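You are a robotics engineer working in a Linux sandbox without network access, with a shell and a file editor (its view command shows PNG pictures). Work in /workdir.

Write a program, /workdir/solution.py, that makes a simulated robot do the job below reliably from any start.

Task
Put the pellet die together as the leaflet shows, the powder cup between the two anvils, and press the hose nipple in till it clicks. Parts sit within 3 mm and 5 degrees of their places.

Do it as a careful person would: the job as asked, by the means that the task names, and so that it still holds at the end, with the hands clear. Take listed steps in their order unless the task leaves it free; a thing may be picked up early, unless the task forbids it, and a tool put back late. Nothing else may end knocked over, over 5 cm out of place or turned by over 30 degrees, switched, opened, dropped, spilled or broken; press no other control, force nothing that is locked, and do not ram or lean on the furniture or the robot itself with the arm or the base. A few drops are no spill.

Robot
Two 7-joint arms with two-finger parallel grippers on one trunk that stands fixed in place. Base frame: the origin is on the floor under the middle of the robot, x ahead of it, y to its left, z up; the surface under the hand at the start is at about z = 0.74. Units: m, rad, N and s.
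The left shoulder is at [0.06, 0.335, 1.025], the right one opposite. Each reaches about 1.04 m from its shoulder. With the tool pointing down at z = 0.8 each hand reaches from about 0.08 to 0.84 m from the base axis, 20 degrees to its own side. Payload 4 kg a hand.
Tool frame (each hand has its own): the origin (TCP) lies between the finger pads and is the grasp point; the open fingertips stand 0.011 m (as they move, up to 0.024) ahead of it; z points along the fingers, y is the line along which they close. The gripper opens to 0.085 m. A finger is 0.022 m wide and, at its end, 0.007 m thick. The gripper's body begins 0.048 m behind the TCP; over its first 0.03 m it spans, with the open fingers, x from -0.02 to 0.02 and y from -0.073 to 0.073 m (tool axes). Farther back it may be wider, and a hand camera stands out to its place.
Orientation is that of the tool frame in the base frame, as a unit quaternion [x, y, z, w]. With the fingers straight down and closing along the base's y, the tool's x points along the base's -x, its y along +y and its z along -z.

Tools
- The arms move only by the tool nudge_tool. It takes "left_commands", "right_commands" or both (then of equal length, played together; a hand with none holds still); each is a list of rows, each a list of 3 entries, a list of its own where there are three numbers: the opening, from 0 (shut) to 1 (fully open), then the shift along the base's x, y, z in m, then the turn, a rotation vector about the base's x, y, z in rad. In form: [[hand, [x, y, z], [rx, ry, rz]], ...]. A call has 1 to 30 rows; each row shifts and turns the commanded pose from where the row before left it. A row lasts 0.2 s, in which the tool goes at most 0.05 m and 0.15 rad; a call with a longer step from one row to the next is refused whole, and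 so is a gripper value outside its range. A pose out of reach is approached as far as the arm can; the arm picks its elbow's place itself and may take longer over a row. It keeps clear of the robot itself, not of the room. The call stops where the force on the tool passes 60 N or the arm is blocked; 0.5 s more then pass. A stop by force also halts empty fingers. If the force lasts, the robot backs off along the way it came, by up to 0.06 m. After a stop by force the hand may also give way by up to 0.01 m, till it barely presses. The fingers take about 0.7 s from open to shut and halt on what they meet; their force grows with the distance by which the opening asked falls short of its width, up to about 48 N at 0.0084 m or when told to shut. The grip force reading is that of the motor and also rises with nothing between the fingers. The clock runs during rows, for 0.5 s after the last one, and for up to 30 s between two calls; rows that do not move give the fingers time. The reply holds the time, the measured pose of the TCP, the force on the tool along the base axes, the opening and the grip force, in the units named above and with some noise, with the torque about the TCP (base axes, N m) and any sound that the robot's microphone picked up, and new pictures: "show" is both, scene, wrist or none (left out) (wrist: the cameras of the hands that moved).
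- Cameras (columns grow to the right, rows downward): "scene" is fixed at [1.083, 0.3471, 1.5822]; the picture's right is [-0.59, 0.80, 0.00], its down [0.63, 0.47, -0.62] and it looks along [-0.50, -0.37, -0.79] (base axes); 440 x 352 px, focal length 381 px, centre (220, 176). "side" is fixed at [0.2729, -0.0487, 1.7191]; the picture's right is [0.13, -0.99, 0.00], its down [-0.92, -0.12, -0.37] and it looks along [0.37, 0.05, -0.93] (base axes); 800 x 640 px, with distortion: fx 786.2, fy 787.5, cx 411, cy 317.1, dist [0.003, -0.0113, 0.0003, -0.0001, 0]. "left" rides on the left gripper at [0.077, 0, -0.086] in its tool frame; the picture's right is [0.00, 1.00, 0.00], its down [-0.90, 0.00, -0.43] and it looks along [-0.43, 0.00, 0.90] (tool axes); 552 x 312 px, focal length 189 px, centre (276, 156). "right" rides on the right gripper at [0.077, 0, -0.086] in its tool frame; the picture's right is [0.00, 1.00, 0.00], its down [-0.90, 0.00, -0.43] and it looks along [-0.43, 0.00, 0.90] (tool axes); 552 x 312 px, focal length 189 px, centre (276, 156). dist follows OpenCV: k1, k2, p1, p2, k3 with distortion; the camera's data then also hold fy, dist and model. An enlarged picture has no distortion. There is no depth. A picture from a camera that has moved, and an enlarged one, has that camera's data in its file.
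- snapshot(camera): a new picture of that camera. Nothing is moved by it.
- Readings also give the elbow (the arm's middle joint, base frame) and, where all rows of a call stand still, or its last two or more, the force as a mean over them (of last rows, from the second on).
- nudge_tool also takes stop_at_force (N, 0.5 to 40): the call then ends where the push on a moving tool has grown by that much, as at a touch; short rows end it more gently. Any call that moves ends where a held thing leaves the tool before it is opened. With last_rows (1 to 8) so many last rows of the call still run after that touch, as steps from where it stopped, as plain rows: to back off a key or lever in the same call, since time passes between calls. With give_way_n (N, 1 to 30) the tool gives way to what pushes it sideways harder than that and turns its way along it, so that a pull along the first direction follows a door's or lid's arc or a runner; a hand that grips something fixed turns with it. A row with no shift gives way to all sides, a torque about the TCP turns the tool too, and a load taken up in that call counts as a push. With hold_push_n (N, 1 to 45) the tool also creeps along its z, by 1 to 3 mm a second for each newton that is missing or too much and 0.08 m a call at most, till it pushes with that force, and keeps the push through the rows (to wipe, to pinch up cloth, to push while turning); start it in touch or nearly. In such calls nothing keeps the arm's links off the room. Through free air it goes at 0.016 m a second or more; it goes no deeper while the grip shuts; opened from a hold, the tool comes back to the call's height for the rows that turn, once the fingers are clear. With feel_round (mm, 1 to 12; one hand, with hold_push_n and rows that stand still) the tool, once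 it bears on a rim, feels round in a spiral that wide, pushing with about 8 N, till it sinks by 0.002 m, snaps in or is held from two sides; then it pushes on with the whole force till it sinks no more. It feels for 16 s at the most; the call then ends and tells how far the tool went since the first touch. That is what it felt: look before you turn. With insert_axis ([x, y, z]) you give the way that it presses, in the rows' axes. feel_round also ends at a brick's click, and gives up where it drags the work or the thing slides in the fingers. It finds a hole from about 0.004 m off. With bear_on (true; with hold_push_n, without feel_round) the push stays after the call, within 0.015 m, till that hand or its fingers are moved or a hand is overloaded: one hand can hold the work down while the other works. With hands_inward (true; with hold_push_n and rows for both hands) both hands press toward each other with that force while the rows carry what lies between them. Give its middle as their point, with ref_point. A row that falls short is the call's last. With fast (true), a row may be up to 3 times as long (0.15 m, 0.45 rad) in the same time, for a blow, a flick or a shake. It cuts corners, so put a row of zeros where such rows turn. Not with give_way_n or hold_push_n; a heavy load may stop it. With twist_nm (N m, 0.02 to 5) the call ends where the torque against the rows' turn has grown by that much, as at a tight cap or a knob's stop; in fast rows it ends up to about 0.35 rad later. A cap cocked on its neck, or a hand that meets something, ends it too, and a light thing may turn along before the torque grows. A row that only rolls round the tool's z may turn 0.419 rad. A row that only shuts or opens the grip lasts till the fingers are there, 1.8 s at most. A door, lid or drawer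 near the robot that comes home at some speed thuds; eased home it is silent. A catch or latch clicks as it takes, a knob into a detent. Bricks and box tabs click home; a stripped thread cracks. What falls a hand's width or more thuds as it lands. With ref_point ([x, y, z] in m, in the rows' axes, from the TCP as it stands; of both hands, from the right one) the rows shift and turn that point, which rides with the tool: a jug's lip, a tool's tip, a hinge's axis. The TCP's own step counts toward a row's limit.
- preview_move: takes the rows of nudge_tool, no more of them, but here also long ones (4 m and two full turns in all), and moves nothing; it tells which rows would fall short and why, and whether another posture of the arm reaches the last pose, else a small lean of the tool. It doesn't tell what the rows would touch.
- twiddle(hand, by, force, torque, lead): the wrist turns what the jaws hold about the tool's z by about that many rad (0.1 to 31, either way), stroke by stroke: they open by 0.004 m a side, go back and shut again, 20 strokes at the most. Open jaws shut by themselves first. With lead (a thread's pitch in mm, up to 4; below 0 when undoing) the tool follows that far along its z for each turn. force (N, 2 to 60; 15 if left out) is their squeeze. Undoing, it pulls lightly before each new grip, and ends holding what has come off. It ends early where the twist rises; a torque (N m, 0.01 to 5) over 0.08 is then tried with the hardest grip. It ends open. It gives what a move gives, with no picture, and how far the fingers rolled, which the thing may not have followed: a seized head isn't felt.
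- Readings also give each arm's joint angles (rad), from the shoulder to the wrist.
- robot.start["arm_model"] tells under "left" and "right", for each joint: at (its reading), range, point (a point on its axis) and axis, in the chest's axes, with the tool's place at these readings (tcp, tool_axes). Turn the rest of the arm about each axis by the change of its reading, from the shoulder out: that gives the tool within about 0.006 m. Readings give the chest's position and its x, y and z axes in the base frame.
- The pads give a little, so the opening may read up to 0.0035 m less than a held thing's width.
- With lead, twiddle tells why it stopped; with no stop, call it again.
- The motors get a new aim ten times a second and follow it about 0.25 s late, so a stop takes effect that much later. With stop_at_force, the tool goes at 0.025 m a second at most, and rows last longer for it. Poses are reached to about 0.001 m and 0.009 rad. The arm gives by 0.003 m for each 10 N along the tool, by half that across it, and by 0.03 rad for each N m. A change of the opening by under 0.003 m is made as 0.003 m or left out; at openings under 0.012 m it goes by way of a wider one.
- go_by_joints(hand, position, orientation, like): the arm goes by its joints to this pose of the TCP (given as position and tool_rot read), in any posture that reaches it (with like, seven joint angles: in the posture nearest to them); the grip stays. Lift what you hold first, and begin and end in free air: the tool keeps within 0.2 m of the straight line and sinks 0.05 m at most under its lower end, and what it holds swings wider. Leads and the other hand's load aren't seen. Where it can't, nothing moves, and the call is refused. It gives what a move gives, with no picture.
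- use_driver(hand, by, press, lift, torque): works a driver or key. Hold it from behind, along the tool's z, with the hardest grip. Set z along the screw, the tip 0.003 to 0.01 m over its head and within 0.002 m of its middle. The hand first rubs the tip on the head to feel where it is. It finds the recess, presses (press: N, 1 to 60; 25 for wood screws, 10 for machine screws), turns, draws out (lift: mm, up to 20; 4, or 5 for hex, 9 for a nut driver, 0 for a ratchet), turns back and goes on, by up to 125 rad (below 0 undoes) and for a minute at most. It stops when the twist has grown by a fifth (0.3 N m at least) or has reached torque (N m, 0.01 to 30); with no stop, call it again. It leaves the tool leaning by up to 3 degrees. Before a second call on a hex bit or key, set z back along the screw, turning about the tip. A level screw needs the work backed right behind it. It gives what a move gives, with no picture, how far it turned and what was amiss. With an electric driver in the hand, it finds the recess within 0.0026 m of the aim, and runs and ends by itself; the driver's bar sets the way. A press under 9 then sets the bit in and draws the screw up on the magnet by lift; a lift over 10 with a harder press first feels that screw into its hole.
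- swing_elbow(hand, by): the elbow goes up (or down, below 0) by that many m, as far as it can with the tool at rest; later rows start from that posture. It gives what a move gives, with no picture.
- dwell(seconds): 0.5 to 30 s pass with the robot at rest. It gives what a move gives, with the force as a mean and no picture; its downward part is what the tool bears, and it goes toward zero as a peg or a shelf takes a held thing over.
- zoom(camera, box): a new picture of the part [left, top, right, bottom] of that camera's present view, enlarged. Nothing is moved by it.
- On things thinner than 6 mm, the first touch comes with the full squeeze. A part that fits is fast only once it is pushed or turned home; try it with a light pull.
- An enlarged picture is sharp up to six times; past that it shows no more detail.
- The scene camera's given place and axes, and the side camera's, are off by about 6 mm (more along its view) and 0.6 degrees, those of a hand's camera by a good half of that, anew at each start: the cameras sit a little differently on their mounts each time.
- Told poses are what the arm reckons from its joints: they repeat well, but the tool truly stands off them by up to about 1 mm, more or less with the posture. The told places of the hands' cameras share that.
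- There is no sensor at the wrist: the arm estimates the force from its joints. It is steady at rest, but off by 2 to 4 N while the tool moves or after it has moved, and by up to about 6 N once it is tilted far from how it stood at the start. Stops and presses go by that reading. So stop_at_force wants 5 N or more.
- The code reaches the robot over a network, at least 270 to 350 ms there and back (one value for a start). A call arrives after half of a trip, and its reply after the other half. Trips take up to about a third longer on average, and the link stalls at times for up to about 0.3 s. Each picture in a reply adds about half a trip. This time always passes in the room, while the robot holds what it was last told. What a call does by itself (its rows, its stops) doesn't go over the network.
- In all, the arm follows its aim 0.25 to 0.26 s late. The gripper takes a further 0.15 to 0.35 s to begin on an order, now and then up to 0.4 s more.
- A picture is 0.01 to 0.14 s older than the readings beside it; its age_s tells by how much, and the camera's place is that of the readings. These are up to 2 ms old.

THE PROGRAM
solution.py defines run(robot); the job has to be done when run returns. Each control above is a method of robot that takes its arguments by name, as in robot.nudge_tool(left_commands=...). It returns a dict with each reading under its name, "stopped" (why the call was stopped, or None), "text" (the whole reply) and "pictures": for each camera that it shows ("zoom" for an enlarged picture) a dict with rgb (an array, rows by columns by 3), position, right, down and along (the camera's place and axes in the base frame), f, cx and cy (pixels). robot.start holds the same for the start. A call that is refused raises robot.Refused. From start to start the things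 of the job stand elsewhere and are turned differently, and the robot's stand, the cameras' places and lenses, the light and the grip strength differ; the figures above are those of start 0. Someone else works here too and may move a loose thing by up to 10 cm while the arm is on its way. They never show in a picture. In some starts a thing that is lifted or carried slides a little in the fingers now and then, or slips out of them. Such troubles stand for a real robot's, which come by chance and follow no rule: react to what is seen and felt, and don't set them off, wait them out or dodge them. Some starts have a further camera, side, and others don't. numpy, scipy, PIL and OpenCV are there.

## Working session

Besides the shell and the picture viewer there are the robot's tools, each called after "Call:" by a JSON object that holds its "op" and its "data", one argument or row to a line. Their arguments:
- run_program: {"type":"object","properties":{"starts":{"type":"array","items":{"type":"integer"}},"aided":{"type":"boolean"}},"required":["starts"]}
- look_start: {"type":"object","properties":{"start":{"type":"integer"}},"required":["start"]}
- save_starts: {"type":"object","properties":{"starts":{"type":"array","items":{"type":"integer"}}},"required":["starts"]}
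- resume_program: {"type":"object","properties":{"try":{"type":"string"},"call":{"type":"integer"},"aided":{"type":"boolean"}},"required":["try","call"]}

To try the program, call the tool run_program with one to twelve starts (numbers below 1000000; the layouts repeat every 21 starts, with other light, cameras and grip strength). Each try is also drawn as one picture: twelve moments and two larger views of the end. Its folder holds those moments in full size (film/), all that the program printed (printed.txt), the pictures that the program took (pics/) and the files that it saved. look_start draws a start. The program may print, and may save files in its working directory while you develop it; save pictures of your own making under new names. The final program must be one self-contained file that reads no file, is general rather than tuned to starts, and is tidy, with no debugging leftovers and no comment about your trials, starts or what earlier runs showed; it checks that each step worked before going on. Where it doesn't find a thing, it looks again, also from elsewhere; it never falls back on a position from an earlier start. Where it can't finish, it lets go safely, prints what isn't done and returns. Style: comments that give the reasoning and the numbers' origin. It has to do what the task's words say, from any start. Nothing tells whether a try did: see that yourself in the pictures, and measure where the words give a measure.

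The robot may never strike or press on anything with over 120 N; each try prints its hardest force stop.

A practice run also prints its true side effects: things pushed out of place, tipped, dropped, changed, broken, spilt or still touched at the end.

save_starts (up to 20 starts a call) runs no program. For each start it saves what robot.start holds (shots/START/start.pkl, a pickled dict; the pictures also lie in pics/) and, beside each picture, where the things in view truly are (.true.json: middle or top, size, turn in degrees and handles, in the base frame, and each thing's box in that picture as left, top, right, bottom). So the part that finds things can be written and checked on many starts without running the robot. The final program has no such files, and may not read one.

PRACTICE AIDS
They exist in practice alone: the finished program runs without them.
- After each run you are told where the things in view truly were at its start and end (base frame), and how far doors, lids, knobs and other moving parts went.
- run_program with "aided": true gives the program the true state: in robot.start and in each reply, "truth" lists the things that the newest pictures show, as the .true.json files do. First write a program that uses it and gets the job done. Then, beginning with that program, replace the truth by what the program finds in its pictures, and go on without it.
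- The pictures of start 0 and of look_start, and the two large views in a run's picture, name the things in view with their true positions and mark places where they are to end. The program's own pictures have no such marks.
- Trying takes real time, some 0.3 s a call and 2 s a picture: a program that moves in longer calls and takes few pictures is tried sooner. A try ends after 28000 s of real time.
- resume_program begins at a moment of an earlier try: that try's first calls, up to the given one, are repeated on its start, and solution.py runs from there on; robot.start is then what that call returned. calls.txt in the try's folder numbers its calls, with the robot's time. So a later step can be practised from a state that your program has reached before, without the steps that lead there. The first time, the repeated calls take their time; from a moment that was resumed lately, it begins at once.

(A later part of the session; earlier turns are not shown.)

```bash
cd /workdir && wc -l main.py dev.py && sed -n 1,420p main.py
```

```text
 1142 main.py
  101 dev.py
 1243 total
import re
from dataclasses import dataclass, replace
from itertools import islice, product

import cv2
import numpy as np
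from scipy.spatial.transform import Rotation

UP = np.array([0.0, 0.0, 1.0])
STILL = [0.0, 0.0, 0.0]
TABLE = 0.74
BOARD = 0.006
FULL_OPENING = 0.085
WRIST = 0.3095
QUARTER = np.pi / 2


@dataclass(frozen=True)
class Grip:
    width: float
    depth: float
    squeeze: float
    aside: float = 0.0
    give: float = 0.0016
    room: float = 0.012


@dataclass(frozen=True)
class Kind:
    name: str
    radius: float
    height: float
    rings: tuple
    colour: str
    face: float
    grip: Grip = None
    shape: tuple = ()

    @property
    def size(self):
        return np.hypot(self.radius, self.height / 2)

    @property
    def flanks(self):
        chamfer = self.rings[0][1]
        return self.shape or (((self.radius, chamfer), (self.radius, self.height - chamfer)),)


BOSS = Kind("die base", 0.016, 0.036, ((0.01455, 0), (0.016, 0.0015)), "grey", 0.008)
PORT = Kind("hose port", 0.01, 0.022, ((0.01, 0), (0.00525, 0)), "any", 0.0078)
NIPPLE = Kind("hose nipple", 0.008, 0.041, ((0.008, 0.015), (0.00355, 0), (0.00195, 0)), "brass", 0.0055, Grip(0.016, 0.026, 0.016),
              shape=(((0.00355, 0), (0.0047, 0.006)), ((0.004, 0.006), (0.0047, 0.011)),
                     ((0.008, 0.015), (0.008, 0.031)), ((0.004, 0.031), (0.004, 0.0405))))
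SEAL = Kind("base seal", 0.026, 0.005, ((0.026, 0), (0.0174, 0), (0.0164, 0.001)), "grey", 0.0215, Grip(0.0125, 0.0055, 0.0125, aside=0.01975, give=0.005))
SLEEVE = Kind("die sleeve", 0.026, 0.058, ((0.026, 0), (0.01785, 0), (0.01625, 0.0016)), "grey", 0.022, Grip(0.052, 0.025, 0.012))
ANVIL = Kind("die anvil", 0.016, 0.014, ((0.016, 0.001), (0.015, 0)), "grey", 0.008, Grip(0.032, 0.0072, 0.006))
CUP = Kind("powder cup", 0.016, 0.012, ((0.016, 0), (0.0151, 0)), "red", 0.008, Grip(0.032, 0.0064, 0.0035))
PLUNGER = Kind("die plunger", 0.016, 0.05, ((0.016, 0.0012), (0.0148, 0)), "grey", 0.008, Grip(0.032, 0.025, 0.012))
COLLAR = Kind("sealing collar", 0.023, 0.01, ((0.023, 0), (0.01735, 0), (0.0163, 0.001)), "red", 0.02, Grip(0.046, 0.0075, 0.005))
REST = Kind("seal rest", 0.002, 0.0075, (), "blue", 0.0)
PARTS = (SLEEVE, SEAL, COLLAR, CUP, NIPPLE, PLUNGER, ANVIL)


@dataclass(frozen=True)
class Place:
    kind: Kind
    level: float
    guide: "Place" = None


ON_BOSS, ON_PORT = Place(BOSS, 0.014), Place(PORT, 0.0)
NIPPLE_STEP = Place(NIPPLE, 0.031, ON_PORT)
SLEEVE_STEP = Place(SLEEVE, 0.063, ON_BOSS)
PLUNGER_STEP = Place(PLUNGER, 0.104, SLEEVE_STEP)
STEPS = [NIPPLE_STEP, Place(SEAL, 0.005, ON_BOSS), SLEEVE_STEP,
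         Place(ANVIL, 0.028, SLEEVE_STEP), Place(CUP, 0.040, SLEEVE_STEP), Place(ANVIL, 0.054, SLEEVE_STEP),
         PLUNGER_STEP, Place(COLLAR, 0.073, PLUNGER_STEP)]
PORT_OFFSET = 0.051
PRESSES = {NIPPLE: ((18, 24, 30, 36, 42), (36, 42, 45)), SEAL: ((15, 25, 30), (25, 35, 40), (35, 42))}


@dataclass(eq=False)
class Thing:
    kind: Kind
    top: np.ndarray
    axis: np.ndarray
    support: float = 0.0

    @property
    def foot(self):
        return self.top - self.axis * self.kind.height

    @property
    def middle(self):
        return self.top - self.axis * self.kind.height / 2

    @property
    def bottom(self):
        return self.middle[2] - self.extent(UP) / 2

    @property
    def lean(self):
        return np.degrees(np.arccos(np.clip(self.axis[2], -1, 1)))

    @property
    def fallen(self):
        return self.lean > 25

    @property
    def lying(self):
        return 25 < self.lean < 155

    def extent(self, direction):
        along = min(abs(self.axis @ direction), 1.0)
        return 2 * self.kind.radius * np.sqrt(1 - along ** 2) + self.kind.height * along

    def flipped(self):
        return replace(self, top=self.foot, axis=-self.axis)

    def raised(self, height):
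        return replace(self, top=self.top + height * UP)


@dataclass(frozen=True)
class Pose:
    position: np.ndarray
    rotation: Rotation

    def apply(self, points):
        return self.position + self.rotation.apply(points)

    def inverse(self):
        back = self.rotation.inv()
        return Pose(-back.apply(self.position), back)

    def carry(self, thing):
        return replace(thing, top=self.apply(thing.top), axis=self.rotation.apply(thing.axis))

    def shifted(self, shift):
        return Pose(self.position + shift, self.rotation)

    def toward(self, other, share):
        turn = (other.rotation * self.rotation.inv()).as_rotvec()
        return Pose(self.position + share * (other.position - self.position),
                    Rotation.from_rotvec(share * turn) * self.rotation)

    @property
    def forward(self):
        return unit(self.rotation.apply([1.0, 0, 0]) * [1, 1, 0])

    @property
    def heading(self):
        return np.arctan2(self.forward[1], self.forward[0])


class Trouble(Exception):
    pass


class NotFound(Trouble):
    pass


def unit(vector):
    vector = np.asarray(vector, float)
    return vector / np.linalg.norm(vector, axis=-1, keepdims=True)


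def apart(a, b):
    return np.linalg.norm(a[..., :2] - b[..., :2], axis=-1)


def in_reach(point):
    return 0.3 < point[0] < 0.9


def swing(a, b):
    cross = np.cross(a, b)
    sine = np.linalg.norm(cross)
    return Rotation.from_rotvec(cross * np.arctan2(sine, a @ b) / max(sine, 1e-12))


def attitude(heading, tilt):
    return Rotation.from_euler("ZYX", [heading, -tilt, np.pi])


def fingertip(opening):
    return 0.011 + np.sqrt(0.0575 ** 2 - (opening / 2 - 0.0057) ** 2) - 0.044


def circle(count):
    angle = np.arange(count) * 2 * np.pi / count
    return np.stack([np.cos(angle), np.sin(angle), 0 * angle], 1)


def either_way(reach, step):
    return np.arange(-round(reach / step), round(reach / step) + 1) * step


def square(reach, step):
    return np.stack(np.meshgrid(*[either_way(reach, step)] * 2), -1).reshape(-1, 1, 2)


def best_first(trials):
    return [thing for _, thing in sorted(trials, key=lambda trial: -trial[0])]


# ---------------------------------------------------------------- pictures

PITCH = np.radians(25.48)
MOUNT = Pose(np.array([0.0768, 0, -0.0862]), Rotation.from_matrix(
    np.array([[0, 1, 0], [-np.cos(PITCH), 0, -np.sin(PITCH)], [-np.sin(PITCH), 0, np.cos(PITCH)]]).T))


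def tool_rotation(picture):
    return Rotation.from_matrix(np.array([picture["right"], picture["down"], picture["along"]]).T) * MOUNT.rotation.inv()


class View:
    def __init__(self, picture, told, mount, opening):
        rotation = tool_rotation(picture)
        self.tool = Pose(picture["position"] - rotation.apply(told), rotation)
        self.set_mount(mount)
        self.opening = opening
        self.f = picture["f"]
        self.centre = np.array([picture["cx"], picture["cy"]]) - 0.5
        self.image = cv2.GaussianBlur(picture["rgb"].astype(np.float32), (0, 0), 0.8)
        self.size = np.array(self.image.shape[1::-1])

    def set_mount(self, mount):
        self.position = self.tool.apply(mount.position)
        self.axes = (self.tool.rotation * mount.rotation).as_matrix()

    def project(self, points):
        local = (points - self.position) @ self.axes
        return local[..., :2] / np.maximum(local[..., 2:], 1e-3) * self.f + self.centre

    def pixel(self, point):
        return (point - self.position) @ self.axes[:, 2] / self.f

    def nudged(self, point, pixels):
        return point + self.axes[:, :2] @ pixels * self.pixel(point)

    def on_level(self, point, level):
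        ray = point - self.position
        return self.position + ray * (level - self.position[2]) / ray[2]

    def off_sight(self, point, targets):
        return np.linalg.norm(np.cross(point - self.position, unit(targets - self.position)), axis=-1)

    def sample(self, pixels):
        grid = pixels.reshape(-1, pixels.shape[-2], 2).astype(np.float32)
        colours = cv2.remap(self.image, grid, None, cv2.INTER_LINEAR, borderMode=cv2.BORDER_REPLICATE)
        return colours.reshape(pixels.shape[:-1] + (3,))

    def sees(self, points):
        pixels = self.project(points)
        seen = np.all((pixels > 2) & (pixels < self.size - 3), axis=-1)
        turn = self.tool.rotation.as_matrix()
        eye = (self.position - self.tool.position) @ turn
        ray = (points - self.position) @ turn + 1e-9
        half, tip = self.opening / 2, fingertip(self.opening)
        boxes = [([-0.04, -0.075, -0.15], [0.022, 0.075, -0.048])]
        for side in (-1, 1):
            boxes.append(([-0.012, side * (half - 0.001), -0.05], [0.012, side * (half + 0.009), tip + 0.001]))
            boxes.append(([-0.015, side * (half + 0.002), -0.05], [0.015, side * (half + 0.025), tip - 0.02]))
        for corner, opposite in boxes:
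            a, b = (corner - eye) / ray, (opposite - eye) / ray
            enter, leave = np.minimum(a, b).max(-1), np.maximum(a, b).min(-1)
            seen &= ~((enter < leave) & (enter < 1) & (leave > 0))
        return seen

    def outline(self, points, tangents):
        pixels = self.project(points)
        along = unit(self.project(points + 1e-4 * tangents) - pixels)
        return pixels, along[:, ::-1] * [1, -1]

    def edges(self, pixels, normals, reach):
        steps = np.arange(-reach - 1, reach + 1.01, 0.5)
        colours = self.sample(pixels[:, None] + steps[:, None] * normals[:, None])
        slope = np.linalg.norm(colours[:, 2:] - colours[:, :-2], axis=2)
        before, middle, after = slope[:, :-2], slope[:, 1:-1], slope[:, 2:]
        steps = steps[2:-2]
        peak = (middle >= before) & (middle >= after)
        best = np.argmax(peak * np.sqrt(middle) * np.exp(-(steps / reach) ** 2), axis=1)
        a, b, c = (part[np.arange(len(best)), best] for part in (before, middle, after))
        vertex = np.clip(0.25 * (a - c) / np.minimum(a - 2 * b + c, -1e-3), -0.25, 0.25)
        return steps[best] + vertex, b * peak.any(1)


def fit_outline(view, outline, start, spread, expected=None):
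    x, spread = np.array(start, float), np.array(spread)
    expected = start if expected is None else expected
    for reach in 4, 3, 3, 2, 2:
        pixels, normals = outline(x)
        offset, strength = view.edges(pixels, normals, reach)
        jacobian = np.stack([((outline(x + d)[0] - pixels) * normals).sum(1) / 1e-5
                             for d in np.eye(len(x)) * 1e-5], 1)
        step = np.zeros(len(x))
        for _ in range(5):
            weight = np.minimum(strength / 10, 1) / (1 + ((offset - jacobian @ step) * 5 / reach) ** 2)
            step = np.linalg.solve(jacobian.T @ (jacobian * weight[:, None]) + np.diag(spread ** -2),
                                   jacobian.T @ (weight * offset) + (expected - x) / spread ** 2)
        x += step
    return x, (np.abs(offset - jacobian @ step) < 0.8) & (strength > 3)


def fit_mount(view):
    share = np.linspace(0, 1, 24)[:, None]
    points, tangents = [], []
    for y in (-view.opening / 2, view.opening / 2):
        for a, b in np.array([[[-0.006, y, 0.011], [0.005, y, 0.011]], [[-0.011, y, 0.006], [-0.011, y, -0.016]]]):
            points.append(a + share * (b - a))
            tangents.append(0 * share + unit(b - a))
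    points, tangents = np.vstack(points), np.vstack(tangents)
    shifts = np.mgrid[-10:11, -10:11, -13:14].reshape(3, -1).T * 1e-3
    outward = np.sign(points[:, 1:2]) * [0, 0.0008, 0]
    turn = view.tool.rotation.as_matrix().T
    gap, pad = (view.sample(view.project(view.tool.position + (points + side * outward - shifts[:, None]) @ turn))
                for side in (-1, 1))
    start = np.r_[shifts[(gap - pad).mean((1, 2)).argmax()], STILL]

    def mount(x):
        return Pose(MOUNT.position + x[:3], Rotation.from_rotvec(x[3:]) * MOUNT.rotation)

    def outline(x):
        view.set_mount(mount(x))
        return view.outline(view.tool.apply(points), view.tool.rotation.apply(tangents))

    x, on_edge = fit_outline(view, outline, start, [0.004] * 6, np.zeros(6))
    return mount(x), on_edge.mean()


def visible_edges(view, thing, count):
    axis, sight = thing.axis, view.position - thing.top
    out = swing(UP, axis).apply(circle(count))
    facing = unit(sight) @ axis
    rings = thing.kind.rings[:1 if thing.lying and facing < 0.6 else None] if facing > 0.15 else ()
    edges = [(depth, radius * out, np.cross(axis, out)) for radius, depth in rings]
    sight -= (sight @ axis) * axis
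    for ends in thing.kind.flanks if thing.lying else ():
        for radius, depth in set(ends) - set(rings):
            near = out[out @ sight > radius][::round(max(0.016 / radius, 1))]
            edges.append((depth, radius * near, np.cross(axis, near)))
        radii, depths = np.linspace(*ends, int(count * (ends[1][1] - ends[0][1]) / 0.08) + 4)[1:-1].T[..., None]
        graze = np.arccos(min(radii.mean() / np.linalg.norm(sight), 1))
        for side in Rotation.from_rotvec([graze * axis, -graze * axis]).apply(unit(sight)):
            edges.append((depths, radii * side, axis + 0 * depths))
    if not edges:
        return None
    points = np.vstack([thing.top - depth * axis + radial for depth, radial, _ in edges])
    seen = view.sees(points)
    return (points[seen], np.vstack([tangent for *_, tangent in edges])[seen]) if seen.mean() > 0.3 else None


def rough_fits(view, guess, sideways, deep):
    if not (edges := visible_edges(view, guess, 40)):
        return []
    pixels, normals = view.outline(*edges)
    middle, distance = view.project(guess.top), np.linalg.norm(guess.top - view.position)
    stride = max(0.0004 / view.pixel(guess.top), 1.0)
    shifts = square(sideways / view.pixel(guess.top), stride)
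    trials = []
    for further in either_way(deep, 0.002):
        moved = middle + (pixels - middle) * distance / (distance + further) + shifts
        across = view.sample(moved + 0.8 * stride * normals) - view.sample(moved - 0.8 * stride * normals)
        score = ((across ** 2).sum(2) ** 0.25).mean(1)
        ray = view.nudged(guess.top, shifts[score.argmax(), 0]) - view.position
        trials.append((score.max(), replace(guess, top=view.position + ray * (1 + further / distance))))
    return best_first(trials)


def fine_fit(view, start, lean):
    if not (edges := visible_edges(view, start, 96)):
        return replace(start, support=0.0)
    across = swing(UP, start.axis).apply(np.eye(3)[:2])

    def motion(x):
        turn = Rotation.from_rotvec(x[3:] @ across)
        return Pose(start.top + x[:3] - turn.apply(start.top), turn)

    def outline(x):
        moved = motion(x)
        return view.outline(moved.apply(edges[0]), moved.rotation.apply(edges[1]))

    x, on_edge = fit_outline(view, outline, np.zeros(5), [0.005] * 3 + [lean] * 2)
    return replace(motion(x).carry(start), support=on_edge.mean())


def colour_fits(view, thing):
    kind = thing.kind
    face = thing.top - kind.rings[0][1] * thing.axis + kind.face * swing(UP, thing.axis).apply(circle(24))
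    red, green, blue = colour = np.median(view.sample(view.project(face)[None])[0], axis=0)
    shares = {"red": red - green, "brass": green - blue, "blue": 0.7 * (blue - red), "grey": 0.17 * (colour.max() + 30)}
    return kind.colour in ("any", max(shares, key=shares.get))


def measure(view, guess, sideways=0.005, deep=0.01, lean=0.1, floor=0.0):
    if guess.kind is not NIPPLE and (view.position - guess.middle) @ guess.axis < 0:
        seen = measure(view, guess.flipped(), sideways, deep, lean, floor)
        return seen and seen.flipped()

    def refined(starts):
        fits = [fine_fit(view, start, lean) for start in starts]
        return [fit for fit in fits if fit.support > 0.55 and fit.bottom > floor]

    fits = refined([guess] + rough_fits(view, guess, sideways, deep)[:6])
    if lean > 0.05 and all(fit.support < 0.75 for fit in fits):
        for slope in np.vstack([0.13 * circle(6), 0.26 * circle(10)]):
            leaning = replace(guess, axis=swing(UP, guess.axis).apply(unit(UP + slope)))
            fits += refined(rough_fits(view, leaning, sideways, deep)[:1])
    return max(fits, key=lambda fit: fit.support, default=None)


def grain(image):
    along_rows, along_columns = np.gradient(image, axis=(0, 1))
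    field = ((along_rows + 1j * along_columns) ** 2).sum(2)
    field /= np.abs(field) + 4
    return np.dstack([field.real, field.imag])
```

```bash
cd /workdir && sed -n 420,790p main.py
```

```text
def crisp_grain(view, blur):
    return cv2.GaussianBlur(grain(view.image - cv2.GaussianBlur(view.image, (0, 0), 2)), (0, 0), blur)


def agreement(field, pixels, normals):
    wanted = (normals @ [1j, 1]) ** 2
    found = cv2.remap(field, pixels.astype(np.float32), None, cv2.INTER_NEAREST)
    return found[..., 0] * wanted.real + found[..., 1] * wanted.imag


def level_grid(view, level, pitch):
    middle = view.on_level(view.position + view.axes @ np.r_[view.size / 2 - view.centre, view.f], level)
    return middle + np.mgrid[-0.24:0.3:pitch, -0.35:0.35:pitch, :1][..., 0].transpose(1, 2, 0)


def peaks(grid, score, least):
    found = (score == cv2.dilate(score, np.ones((15, 15)))) & (score > least)
    return grid[found][np.argsort(-score[found])]


def candidates(view, kind, level):
    depth = kind.rings[0][1]
    grid = level_grid(view, level - depth, 0.001)
    field = grain(view.sample(view.project(grid)))
    u, v = np.mgrid[-30:31, -30:31]
    pattern = sum(np.exp(2j * np.arctan2(v, u) - (np.hypot(u, v) - 1000 * radius) ** 2)
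                  for radius, below in kind.rings if abs(below - depth) < 0.003)
    pattern /= np.abs(pattern).sum()
    score = cv2.filter2D(field[..., 0], -1, pattern.real) + cv2.filter2D(field[..., 1], -1, pattern.imag)
    things = [Thing(kind, point + depth * UP, UP) for point in peaks(grid, score, 0.45)]
    return [thing for thing in things
            if abs(thing.top[1] - view.position[1]) < 0.3 and view.sees(thing.top[None])[0] and colour_fits(view, thing)]


def blotches(view, kind, known):
    grid = level_grid(view, TABLE + kind.radius, 0.002)
    picture, free = view.sample(view.project(grid)), view.sees(grid)
    for other in known:
        for point in other.top, other.middle, other.foot:
            free &= view.off_sight(point, grid) > other.kind.radius + 0.002
    backgrounds = cv2.medianBlur(picture.astype(np.uint8), 41), np.median(picture[free], axis=0)
    odd = np.min([np.linalg.norm(picture - background, axis=2) for background in backgrounds], axis=0)
    odd = np.minimum(odd / 40, 1) ** 2 * free * (picture[..., 2] < 1.25 * picture[..., 0] + 5)
    score = cv2.GaussianBlur(odd, (0, 0), kind.size / 0.002 / 2.2)
    return [point for point in peaks(grid, score, 0.15) if in_reach(point) and abs(point[1] - view.position[1]) < 0.28]


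def any_pose(view, kind, point):
    field = crisp_grain(view, 2.5)
    shifts = square(0.025 / view.pixel(point), 3)
    leans = np.radians((0, 90) if kind.height > 2 * kind.radius else (0, 15, 30, 45, 60, 75, 90))
    axes = np.vstack([np.sin(lean) * circle(int(47 * np.sin(lean)) + 1) + np.cos(lean) * UP for lean in leans])
    trials = []
    for floor in TABLE + BOARD / 2, TABLE + PORT.height:
        for axis in axes:
            guess = Thing(kind, point, axis if kind is NIPPLE or axis @ (view.position - point) > 0 else -axis)
            guess.top = view.on_level(point, floor + guess.extent(UP) / 2) + guess.axis * kind.height / 2
            if edges := visible_edges(view, guess, 40):
                pixels, normals = view.outline(*edges)
                score = agreement(field, pixels + shifts, normals).mean(1)
                top = view.on_level(view.nudged(guess.top, shifts[score.argmax(), 0]), guess.top[2])
                trials.append((score.max(), replace(guess, top=top)))
    fits = [measure(view, start, 0.002, 0.006, 0.2, TABLE - 0.005) for start in best_first(trials)[:5]]
    return max(filter(None, fits), key=lambda fit: fit.support, default=None)


def rests_near(view, seal):
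    field = crisp_grain(view, 1.5)
    layout = np.array([[x, y, 0] for x in either_way(0.012, 0.003) for y in (-0.0195, 0.0195)])
    sides = np.vstack([layout + [0, y, 0] for y in (-REST.radius, REST.radius)])
    middles = np.r_[seal.top[:2], TABLE + BOARD + REST.height] + square(0.045, 0.001) @ np.eye(2, 3)
    trials = []
    for angle in range(0, 180, 4):
        turn = Rotation.from_euler("z", angle, degrees=True)
        points = middles + turn.apply(sides)
        normals = view.outline(seal.top + turn.apply(sides), turn.apply([1.0, 0, 0]))[1]
        beside = abs(apart(points, seal.top) - SEAL.face) > 0.006
        score = (agreement(field, view.project(points), normals) * beside).mean(1)
        trials.append((score.max(), middles[score.argmax()] + turn.apply(layout)))
    score, points = max(trials, key=lambda trial: trial[0])
    return [Thing(REST, point, UP) for point in points] if score > 0.3 else []


def mottle(view, thing):
    sight = unit(view.position - thing.middle)
    across = unit(np.cross(thing.axis, sight))
    (radius, first), (_, last) = max(thing.kind.flanks)
    angles, depths = np.meshgrid(np.linspace(-0.7, 0.7, 15), np.linspace(first + 0.002, last - 0.002, 15))
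    out = np.sin(angles)[..., None] * across + np.cos(angles)[..., None] * np.cross(across, thing.axis)
    return np.median(view.sample(view.project(thing.top - depths[..., None] * thing.axis + radius * out)).std(0))


def right_way_up(view, thing):
    facing = unit(view.position - thing.middle) @ thing.axis
    if thing.kind is not CUP or abs(facing) < 0.3:
        return thing
    front = thing if facing > 0 else thing.flipped()
    return front if colour_fits(view, front) else front.flipped()


# ---------------------------------------------------------------- hands

POSTURE = [-0.25, 0.4, -0.7, 1.55, 0.5, 0.95, -0.6]


def hand_points(opening):
    tip, half = fingertip(opening), opening / 2
    points = []
    for back, thick, wide in ((0, 0.007, 0.011), (0.012, 0.008, 0.011), (0.022, 0.013, 0.012), (0.035, 0.018, 0.014),
                              (0.05, 0.03, 0.019), (0.07, 0.036, 0.02), (0.09, 0.036, 0.02)):
        points += [[x, side * (half + y), tip - back] for side in (-1, 1)
                   for x in (-wide, 0, wide) for y in (0, thick / 2, thick)]
    points += [MOUNT.position + [x, y, 0.012] for x in (-0.02, 0.02) for y in (-0.02, 0.02)]
    return np.array(points)


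class Hand:
    def __init__(self, robot, side, sounds):
        self.robot, self.side, self.sounds = robot, side, sounds
        self.sign = 1 if side == "left" else -1
        self.model = robot.start["arm_model"][side]
        self.shoulder = (np.array(robot.start["chest position"])
                         + np.array(self.model["point"][1]) @ np.array(robot.start["chest axes"]))
        self.mount = MOUNT
        self.held = self.hold = None
        self.heading, self.tilt = 0.0, np.radians(25)
        self.read(robot.start)
        picture = robot.start["pictures"][side]
        self.told = tool_rotation(picture).inv().apply(picture["position"] - self.pose.position)
        self.aim = self.pose
        self.asked = FULL_OPENING

    def read(self, reply):
        self.pose = Pose(np.array(reply[f"{self.side}_position"]), Rotation.from_quat(reply[f"{self.side}_tool_rot"]))
        self.opening = reply[f"{self.side}_opening"]

    def send(self, steps, **options):
        rows = [[float(np.clip(self.asked / FULL_OPENING, 0, 1)), list(shift), list(turn)] for shift, turn in steps]
        reply = self.robot.nudge_tool(**{f"{self.side}_commands": rows}, **options)
        self.read(reply)
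        self.sounds += re.findall(r"\w+", " ".join(re.findall(r"heard:(.*)", reply["text"])))
        if self.held and "left the tool" in (reply["stopped"] or ""):
            self.aim = self.pose
            self.lose()
        return reply["stopped"]

    def move(self, *poses, stride=0.03, **options):
        steps, last = [], self.aim
        for pose in poses:
            shift = pose.position - last.position
            turn = (pose.rotation * last.rotation.inv()).as_rotvec()
            count = int(max(np.linalg.norm(shift) / stride, np.linalg.norm(turn) / 0.13)) + 1
            steps += [(shift / count, turn / count)] * count
            last = pose
        stopped = any(self.send(steps[first:first + 30], **options) for first in range(0, len(steps), 30))
        miss = np.linalg.norm(self.pose.position - last.position)
        arrived = not stopped and miss < 0.003
        self.aim = last.toward(self.pose, 0.4) if arrived else self.pose
        return arrived

    def settle(self, pose):
        for _ in range(3):
            if apart(self.pose.position, pose.position) > 0.0004:
                self.move(pose)

    def lower(self, pose, force=7):
        self.move(pose, stride=0.003, stop_at_force=force)
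        return self.pose.position[2] - pose.position[2]

    def rise(self, height):
        goal = self.pose.shifted(height * UP)
        if not any(self.move(goal, stride=0.01) for _ in range(3)):
            raise Trouble(f"the {self.side} hand cannot get up")

    def push(self, force, **options):
        self.send([(STILL, STILL)] * 10, hold_push_n=force, insert_axis=[0, 0, -1], **options)
        self.aim = self.pose

    def grip(self, opening):
        self.asked = opening
        self.send([(STILL, STILL)])

    def take_posture(self, pose):
        self.read(self.robot.go_by_joints(hand=self.side, position=pose.position.tolist(),
                                          orientation=pose.rotation.as_quat().tolist(), like=POSTURE))
        self.aim = self.pose

    def bearing(self, thing):
        return np.arctan2(*(thing.top - self.shoulder)[1::-1])

    def stretch(self, pose):
        return np.linalg.norm(pose.apply([0, 0, -WRIST]) - self.shoulder)

    def zoom(self, middle, times):
        half = np.array([276, 156]) / times
        middle = np.clip(middle, half, [552, 312] - half)
        box = np.clip(np.r_[middle - half, middle + half], 0, [552, 312, 552, 312])
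        picture = self.robot.zoom(camera=self.side, box=box.tolist())["pictures"]["zoom"]
        return View(picture, self.told, self.mount, self.opening)

    def zoom_on(self, point, radius):
        local = self.mount.inverse().apply(self.pose.inverse().apply(point))
        f = self.robot.start["pictures"][self.side]["f"]
        return self.zoom(np.array([276, 156]) + f * local[:2] / local[2], np.clip(156 * local[2] / f / radius, 1, 6))

    def look(self, thing):
        if thing.fallen:
            return self.zoom_on(thing.middle, thing.kind.size + 0.01)
        return self.zoom_on(thing.top - thing.kind.rings[0][1] / 2 * UP, thing.kind.radius + 0.01)

    def measure(self, guess, **ranges):
        return measure(self.look(guess), guess, **ranges)

    def seek(self, kind, point):
        view = self.zoom_on(point, kind.size + 0.03)
        seen = any_pose(view, kind, point)
        if not seen or not view.sees(np.array([seen.top, seen.middle, seen.foot])).all():
            return None
        if seen.lying and (seen.support < 0.72 or kind in (ANVIL, CUP) and mottle(view, seen) > 15):
            return None
        return right_way_up(view, seen)

    def calibrate(self):
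        self.mount, support = fit_mount(self.zoom([276, 212], 2.5))
        return support > 0.7

    def close_on(self, thing):
        hold = self.hold
        self.grip(max(hold.width - hold.squeeze, 0))
        if not -hold.give < self.opening - hold.width < 0.0015:
            self.grip(hold.width + hold.room)
            raise Trouble(f"the fingers did not close on the {thing.kind.name} alone")
        self.held = self.pose.inverse().carry(thing)

    def check_hold(self):
        if self.opening < self.hold.width - self.hold.give:
            self.lose()
        expected = self.pose.carry(self.held)
        if expected.fallen:
            return
        for slide in (0.0, 0.009, 0.018):
            view = self.look(expected.raised(-slide))
            if seen := measure(view, view.tool.carry(self.held).raised(-slide)):
                self.held = view.tool.inverse().carry(seen)
                return

    def lose(self):
        lost, self.held = self.held, None
        raise Trouble(f"the {lost.kind.name} has slipped out of the fingers")

    def let_go(self):
        self.held = None
        self.grip(self.hold.width + 0.008)

    def outline(self):
        points = hand_points(min(self.opening, self.asked))
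        if self.held:
            rim = swing(UP, self.held.axis).apply(circle(8)) * self.held.kind.radius
            points = np.vstack([points, self.held.foot + rim, self.held.top + rim])
        return points


def top_grasp(thing, heading, tilt):
    hold, frame = thing.kind.grip, swing(UP, thing.axis)
    rotation = frame * attitude(heading, tilt)
    back = 0.005 / np.tan(2 * tilt) if hold.aside else 0.005
    corner = thing.top - (frame * Rotation.from_euler("z", heading)).apply([back, -hold.aside, hold.depth])
    return Pose(corner - rotation.apply([-0.011, 0, fingertip(hold.width)]), rotation), hold


def side_grasp(thing, heading, tilt):
    hold = replace(thing.kind.grip, width=2 * thing.kind.radius, give=0.015 if thing.kind is SEAL else Grip.give)
    if thing.lying:
        along = np.arctan2(thing.axis[1], thing.axis[0])
        quarters = round((heading - along) / QUARTER)
        heading, hold = along + quarters * QUARTER, replace(hold, width=thing.kind.height) if quarters % 2 else hold
    rotation = attitude(heading, tilt)
    room = thing.extent(UP) / 2 - 0.002
    back = room / 2
    aside = min((room - back * np.cos(tilt)) / np.sin(tilt) - 0.011, 0)
    return Pose(thing.middle - rotation.apply([aside, 0, fingertip(hold.width) - back]), rotation), hold


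def grasp(thing, heading, tilt):
    return (side_grasp if thing.fallen else top_grasp)(thing, heading, tilt)


def best_heading(hand, thing, tilt, others, failed=(), room=None):
    bearing = hand.bearing(thing)
    options = []
    for off in np.radians(np.arange(-70, 71, 7)):
        pose, hold = grasp(thing, bearing + off, tilt)
        off = (pose.heading - bearing + np.pi) % (2 * np.pi) - np.pi if thing.fallen else off
        placed = pose.apply(hand_points(hold.width + (room or hold.room)))
        clear = min([np.maximum(apart(placed, other.top) - other.kind.radius, placed[:, 2] - other.top[2]).min()
                     for other in others], default=1)
        stretch = max(hand.stretch(pose), hand.stretch(pose.shifted((0.88 - pose.position[2]) * UP)))
        cost = off ** 2 + 2 * (max(0.008 - clear, 0) / 0.004) ** 2 + (max(stretch - 0.70, 0) / 0.01) ** 2
        cost += sum(10 * max(np.cos(pose.heading - heading) - 0.7, 0) for heading in failed)
        if thing.lying and hold.width == thing.kind.height:
            cost += 1.5 + abs(thing.lean - 90) / 5
        options.append((cost, bearing + off))
    return min(options)


# ---------------------------------------------------------------- the job

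FAR, NEAR = 25, 8
STATIONS = [(0.25, FAR), (-0.2, FAR), (0.22, NEAR), (-0.22, NEAR), (0.05, FAR), (0.42, FAR), (-0.38, FAR), (-0.02, NEAR),
            (0.42, NEAR), (-0.42, NEAR)]


def station(y, tilt):
    rotation = attitude(0, np.radians(tilt))
    return Pose(np.array([0.465, y, 1.34]) + rotation.apply([0, 0, WRIST]), rotation)


class Job:
    def __init__(self, robot):
        self.sounds = []
        self.hands = [Hand(robot, "left", self.sounds), Hand(robot, "right", self.sounds)]
        self.hand = self.hands[0]
        self.loose = []
        self.done = []
        self.failures = []
        self.centre = self.port = None

    def seat(self, place):
        return Thing(place.kind, (self.port if place.kind in (PORT, NIPPLE) else self.centre) + place.level * UP, UP)

    @property
    def known(self):
        return self.loose + [self.seat(place) for place in [ON_BOSS] + self.done]

    def missing(self, kind):
        wanted = sum(step.kind is kind for step in STEPS if step not in self.done)
        return wanted - sum(thing.kind is kind for thing in self.loose)

    def failed(self, thing):
        return [heading for other, heading in self.failures
                if other.kind.name == thing.kind.name and apart(other.middle, thing.middle) < 0.03]

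    @property
    def clicked(self):
        return [sound for sound in self.sounds if sound in ("snap", "click", "pop")][-1:] in (["snap"], ["click"])

    # ---- getting about

    def headroom(self, pose):
        tallest = max([TABLE + BOARD + SLEEVE.height] + [self.seat(step).top[2] for step in self.done if self.centre is not None])
        return max(tallest + 0.014 - pose.apply(self.hand.outline())[:, 2].min(), 0.0)

    def travel(self, goal):
        way = [pose.shifted(lift * UP) for pose in (self.hand.aim, goal) if (lift := self.headroom(pose))] + [goal]
        if not self.hand.move(*way) and not (apart(self.hand.pose.position, goal.position) < 0.01 and self.hand.move(goal)):
            raise Trouble(f"the {self.hand.side} hand was held up on its way")

    def park(self):
        rest = Pose(np.array([0.56, 0.4 * self.hand.sign, 0.98]), attitude(0, np.radians(16)))
        if apart(self.hand.pose.position, rest.position) > 0.02:
            self.travel(rest)

    def use(self, hand):
        if hand is not self.hand:
            self.park()
            self.hand = hand

    def look_over(self, thing):
        hand = self.hand
```

```bash
cd /workdir && sed -n 790,1142p main.py
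```

```text
        hand = self.hand
        rotation = attitude(hand.heading, min(hand.tilt, np.radians(44)))
        pose = Pose((thing.middle if thing.fallen else thing.top) + 0.15 * UP - rotation.apply(hand.mount.position), rotation)
        if hand.held:
            gap = (thing.top - pose.apply(hand.held.foot)) @ pose.forward - thing.kind.radius - hand.held.kind.radius
            pose = pose.shifted(min(gap - 0.008, 0) * pose.forward)
        pose = pose.shifted(max(thing.top[2] + 0.014 - pose.apply(hand.outline())[:, 2].min(), 0) * UP)
        self.travel(pose.shifted(self.headroom(pose) * UP))

    # ---- finding things

    def view_from(self, y, tilt):
        if not self.hand.held:
            self.use(self.hands[y < 0])
            self.hand.asked = FULL_OPENING
        self.travel(station(y, tilt))
        return self.hand.zoom([276, 101], 1.53)

    def credible(self, thing):
        if thing.lying:
            ground = TABLE + (PORT.height if apart(thing.middle, self.centre) < 0.1 else BOARD)
            if thing.bottom > ground + 0.01 or len(self.failed(thing)) > 3:
                return False
        return thing.support > (0.65 if in_reach(thing.middle) else 0.8) and len(self.failed(thing)) < 7

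    def examine(self, guess, below, above):
        seen = self.hand.measure(guess, deep=0.018)
        return seen if seen and not seen.fallen and self.credible(seen) and -below < seen.top[2] - guess.top[2] < above else None

    def spot_die(self, view):
        middle = next((step for step in (PLUNGER_STEP, SLEEVE_STEP) if step in self.done), ON_BOSS)
        beside = NIPPLE_STEP if self.done else ON_PORT
        pairs = product(*(candidates(view, place.kind, TABLE + PORT.height + place.level) for place in (middle, beside)))
        for pair in [pair for pair in pairs if abs(apart(pair[0].top, pair[1].top) - PORT_OFFSET) < 0.01][:6]:
            centre, port = (self.examine(guess, 0.008, 0.008) for guess in pair)
            if centre and port and abs(apart(centre.top, port.top) - PORT_OFFSET) < 0.005:
                self.centre, self.port = (np.r_[thing.top[:2], TABLE + PORT.height] for thing in (centre, port))
                return True
        return False

    def find_die(self):
        side = self.hand.sign
        for y, tilt in (0.08, FAR), (0.02, NEAR), (0.18, FAR), (-0.08, FAR), (-0.15, NEAR):
            if self.spot_die(self.view_from(y * side, tilt)):
                return
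        raise NotFound("the die base is not to be seen")

    def spot_standing(self, view):
        for kind in filter(self.missing, PARTS):
            unknown = (guess for guess in candidates(view, kind, TABLE + BOARD + kind.height)
                       if all(view.off_sight(other.top, guess.top) > other.kind.radius for other in self.known))
            for guess in islice(unknown, 6):
                if self.missing(kind) and (seen := self.examine(guess, 0.012, 0.022)):
                    self.loose.append(seen)

    def spot_fallen(self, view, kind):
        fits = [self.hand.seek(kind, point) for point in blotches(view, kind, self.known)[:12]]
        fits = [fit for fit in fits if fit and self.credible(fit)
                and all(apart(fit.middle, other.middle) > other.kind.radius for other in self.known)]
        self.loose += sorted(fits, key=lambda fit: fit.support)[-1:]

    def find(self, kind):
        for number, where in enumerate(STATIONS[:4] + STATIONS):
            view = self.view_from(*where)
            if self.centre is None and not self.spot_die(view):
                self.find_die()
                view = self.view_from(*where)
            self.spot_standing(view)
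            if number >= 4 and self.missing(kind):
                self.spot_fallen(view, kind)
            if not any(map(self.missing, PARTS if number < 3 else [kind])):
                return
        self.loose, self.failures = [], []
        raise NotFound(f"the {kind.name} is not to be seen")

    # ---- the steps

    def release_seat(self, step):
        seat = self.seat(step)
        mouth = self.seat(step.guide).top[2]
        if step.kind in (SEAL, ANVIL, CUP):
            return seat.raised(mouth + step.kind.grip.depth - seat.top[2])
        return seat

    def release_heading(self, hand, step, tilt):
        beside = self.loose + [self.seat(NIPPLE_STEP if self.done else ON_BOSS)]
        return best_heading(hand, self.release_seat(step), tilt, beside, room=0.008)

    def obstacles(self):
        along = unit(self.port - self.centre)
        plate = [Thing(replace(PORT, radius=0.05), self.centre + reach * along, UP) for reach in (-0.02, 0.01, 0.04)]
        return self.known + plate

    def plan(self, step, *ways, least_tilt=16, rests=()):
        options = []
        for hand, thing, tilt in product(self.hands, ways, np.radians(np.arange(least_tilt, 45, 4))):
            cost, heading = best_heading(hand, thing, tilt, [*self.obstacles(), *rests], self.failed(thing))
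            if not thing.fallen and not rests:
                cost += self.release_heading(hand, step, tilt)[0]
            options.append((cost + 6 * tilt, hand, thing, heading, tilt))
        _, hand, thing, heading, tilt = min(options, key=lambda option: option[0])
        self.use(hand)
        hand.heading, hand.tilt = heading, tilt
        return thing

    def take(self, thing):
        hand, kind = self.hand, thing.kind

        def aim_at(guess):
            view = hand.look(guess)
            seen = measure(view, guess, sideways=0.006, deep=0.006 if guess.fallen else 0.012, floor=TABLE - 0.005)
            if not seen:
                if guess.fallen and (seen := hand.seek(kind, guess.middle)) and self.credible(seen):
                    self.loose.insert(0, seen)
                raise Trouble(f"the {kind.name} is no longer where it was")
            if right_way_up(view, seen).axis @ seen.axis < 0:
                self.loose.insert(0, seen.flipped())
                raise Trouble(f"the {kind.name} is the other way round")
            seen.axis = seen.axis if seen.lean > 3 else UP
            return seen, grasp(seen, hand.heading, hand.tilt)[0]

        pose, hand.hold = grasp(thing, hand.heading, hand.tilt)
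        self.failures.append((thing, pose.heading))
        hand.asked = hand.hold.width + hand.hold.room
        self.look_over(thing)
        thing, pose = aim_at(thing)
        depth = thing.extent(UP) - 0.002 if thing.fallen else hand.hold.depth
        self.travel(pose.shifted((depth + 0.008) * (UP if thing.fallen else thing.axis)))
        thing, pose = aim_at(thing)
        if hand.lower(pose, force=8) > (0.004 if thing.fallen else depth / 2):
            raise Trouble(f"the fingers met something beside the {kind.name}")
        hand.close_on(thing)
        hand.move(hand.aim.shifted(0.022 * UP), stride=0.008)
        hand.check_hold()
        self.failures.pop()

    def work_spot(self):
        spots = [np.array([x, y, TABLE]) for x in (0.46, 0.42) for y in (0, 0.04, -0.04)]
        return max(spots, key=lambda spot: min([0.1] + [apart(spot + [0, y, 0], other.top) - other.kind.radius
                                                        for y in (-0.1, 0, 0.1) for other in self.obstacles()]))

    def set_down(self, rotation, spot):
        hand = self.hand
        axis = rotation.apply(hand.held.axis)
        rotation = swing(axis, np.sign(axis) * (np.abs(axis) == np.abs(axis).max())) * rotation
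        pose = Pose(spot - rotation.apply(hand.held.middle), rotation)
        pose = pose.shifted(pose.carry(hand.held).extent(UP) / 2 * UP)
        pose = pose.shifted(max(TABLE + 0.0015 - pose.apply(hand_points(hand.hold.width))[:, 2].min(), 0) * UP)
        if apart(hand.pose.position, pose.position) > 0.05:
            self.travel(pose.shifted(0.022 * UP))
        else:
            hand.move(pose.shifted(0.022 * UP))
        hand.lower(pose, force=6)
        thing = hand.pose.carry(hand.held)
        hand.let_go()
        hand.rise(0.04)
        return thing.raised(TABLE - thing.bottom)

    def turn_over(self, thing, step):
        spot = self.work_spot()
        if apart(thing.middle, spot) < 0.04 and abs(thing.axis[0]) < 0.35 and thing.lean > 80:
            self.use(self.hands[int(thing.axis[1] < 0)] if thing.lying else self.hand)
            hand = self.hand
            hand.heading, hand.tilt = -QUARTER * hand.sign, np.radians(60)
            self.take(thing)
            rotation = attitude(hand.pose.heading, np.radians(-30))
        else:
            self.take(self.plan(step, thing))
            hand = self.hand
            rotation = attitude(0 if hand.hold.width == thing.kind.height else -QUARTER * hand.sign, hand.tilt)
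        return self.set_down(rotation, spot)

    def free_seal(self, seal, step):
        self.look_over(self.plan(step, seal))
        seal = self.hand.measure(seal) or seal
        if not (rests := rests_near(self.hand.zoom_on(seal.top, 0.055), seal)):
            return seal
        pinches = [Grip(0.0105, 0.005, 0.0105, aside=side * 0.0208, give=0.003, room=0.006) for side in (1, -1)]
        ways = [replace(seal, kind=replace(SEAL, grip=pinch)) for pinch in pinches]
        self.take(self.plan(step, *ways, least_tilt=36, rests=rests))
        return replace(self.set_down(attitude(0, self.hand.tilt), self.work_spot()), kind=SEAL)

    def pick(self, step):
        kind = step.kind
        if self.missing(kind):
            self.find(kind)
        thing = next(thing for thing in self.loose if thing.kind is kind)
        self.loose.remove(thing)
        if kind is SEAL and not thing.fallen and thing.bottom < TABLE + BOARD + REST.height / 2:
            thing = self.free_seal(thing, step)
        for _ in range(4):
            if thing.fallen:
                thing = self.turn_over(thing, step)
        self.take(self.plan(step, thing))

    def placing_pose(self, seat):
        hand = self.hand
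        rotation = attitude(hand.heading, hand.tilt)
        rotation = swing(rotation.apply(hand.held.axis), UP) * rotation
        return Pose(seat.top - rotation.apply(hand.held.top), rotation)

    def insert(self, step):
        hand, kind = self.hand, step.kind
        guide = self.seat(step.guide)
        _, hand.heading = self.release_heading(hand, step, hand.tilt)
        self.look_over(guide)
        hand.check_hold()
        seen = hand.measure(guide, sideways=0.006, deep=0.006, lean=0.01)
        if not seen:
            self.find_die()
            raise Trouble("the die base has been moved")
        self.centre, self.port = self.centre + seen.top - guide.top, self.port + seen.top - guide.top
        seat = self.release_seat(step)
        entry = seen.top[2] - seat.foot[2]
        above = seat.raised(entry + 0.004)
        self.travel(self.placing_pose(above))
        hand.check_hold()
        hand.settle(self.placing_pose(above))
        self.peek()

        def short():
            return hand.pose.carry(hand.held).top[2] - seat.top[2]

        if kind is SEAL:
            hand.lower(self.placing_pose(seat.raised(0.0005)))
        else:
            hand.lower(self.placing_pose(seat.raised(-0.006)))
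            if short() > 0.0025:
                hand.lower(hand.pose.shifted(-(short() + 0.006) * UP))
            if short() > max(0.0025, entry - 0.006):
                hand.push(8, feel_round=3)
                if entry - short() < (0.006 if kind is NIPPLE else 0.0032):
                    raise Trouble(f"the {kind.name} does not go in")
        self.peek()
        hand.let_go()
        self.peek()
        hand.rise(entry + 0.025)

    def square_up(self, seen):
        self.use(self.hands[int(seen.top[1] < 0)])
        hand, options = self.hand, []
        for tilt in np.radians(np.arange(0, 25, 2)):
            for off in np.radians(np.arange(-80, 81, 10)):
                heading = hand.bearing(seen) + off
                pose = Pose(seen.top + 0.04 * UP, attitude(heading, tilt))
                cost = tilt + abs(seen.axis @ pose.forward) + 0.02 * off ** 2 + 50 * max(hand.stretch(pose) - 0.715, 0)
                options.append((cost, heading, tilt))
        _, hand.heading, hand.tilt = min(options)

    def press(self, step, seen, forces):
        self.square_up(seen)
        hand, kind = self.hand, step.kind
        hand.asked = 0.039 if kind in (SEAL, SLEEVE, COLLAR) else 0.0
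        rotation = attitude(hand.heading, hand.tilt)
        self.look_over(seen)
        seen = hand.measure(seen, deep=0.004) or seen
        pose = Pose(seen.top - rotation.apply([0, 0, fingertip(hand.asked)]), rotation)
        above = pose.shifted((max(self.seat(step.guide).top[2] - seen.top[2], 0) + 0.009) * UP)
        self.travel(above)
        hand.settle(above)
        hand.lower(pose.shifted(-0.005 * UP), force=6)
        for force in forces:
            if kind is not NIPPLE or not self.clicked:
                hand.push(force, give_way_n=3)
        hand.rise(0.04)

    def inspect(self, step):
        hand, kind, seat, guide = self.hand, step.kind, self.seat(step), self.seat(step.guide)
        if kind in (SEAL, COLLAR):
            seat.kind = replace(kind, rings=kind.rings[:1])
        perched = seat.raised(guide.top[2] - seat.foot[2])
        hand.asked = 0.05
        self.look_over(seat.raised(max(guide.top[2] - seat.top[2], 0)))
        seen = hand.measure(seat, deep=0.006)
        self.peek()
        if seen and abs(seen.top[2] - seat.top[2]) < 0.006 and seen.support > 0.7:
            return seen
        enough = 0.7
        if kind in (ANVIL, CUP, PLUNGER):
            below = self.seat(ON_BOSS if self.done[-1].kind is SLEEVE else self.done[-1])
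            floor = hand.measure(below, deep=0.004, lean=0.01)
            if floor and abs(floor.top[2] - below.top[2]) < 0.004 and floor.support > 0.7:
                return None
            enough = 0.55
        self.look_over(perched)
        seen = hand.measure(perched.raised(-0.006), sideways=0.012, deep=0.01)
        return seen if seen and seen.support > enough and seen.top[2] > seat.top[2] else None

    def confirm(self, step):
        kind, seat = step.kind, self.seat(step)
        for forces in PRESSES.get(kind, ((8,), (15,))) + ((),):
            seen = self.inspect(step)
            if not seen:
                return False
            entered = seen.foot[2] < self.seat(step.guide).top[2] - 0.001
            if apart(seen.top, seat.top) > (0.006 if entered else 0.002):
                self.loose.insert(0, replace(seen, kind=kind))
                return False
            high = seen.top[2] - seat.top[2]
            if high < 0.003 and self.clicked if kind is NIPPLE else high < (0.002 if forces else 0.003):
                return True
            if forces:
                self.press(step, seen, forces)
        if seen.support < 0.7:
            return False
        raise Trouble(f"the {kind.name} does not go home")

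    def fit(self, step):
        vain_searches = 0
        for attempt in range(14):
            try:
                if not self.hand.held:
                    if attempt and self.centre is not None and self.confirm(step):
                        self.done.append(step)
                        return
                    self.pick(step)
                self.insert(step)
            except Trouble as trouble:
                if (vain_searches := vain_searches + isinstance(trouble, NotFound)) == 3:
                    raise
                print(f"Trying again: {trouble}.")
        raise Trouble(f"the {step.kind.name} could not be fitted")

    def peek(self):
        pass

    def get_ready(self):
        for hand, where in zip(self.hands, STATIONS):
            hand.take_posture(station(*where))
            if not hand.calibrate():
                hand.move(station(where[0], NEAR))
                hand.calibrate()

    def withdraw(self):
        hand = self.hand
        if hand.held:
            self.set_down(hand.pose.rotation, self.work_spot())
        self.park()


def run(robot):
    job = Job(robot)
    try:
        job.get_ready()
        for step in STEPS:
            job.fit(step)
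    except (Trouble, robot.Refused) as trouble:
        left = ", ".join(step.kind.name for step in STEPS if step not in job.done)
        print(f"Not finished: {trouble}. Still to be fitted: {left}.")
    try:
        job.withdraw()
    except (Trouble, robot.Refused) as trouble:
        print(f"The hands could not be cleared: {trouble}.")
```

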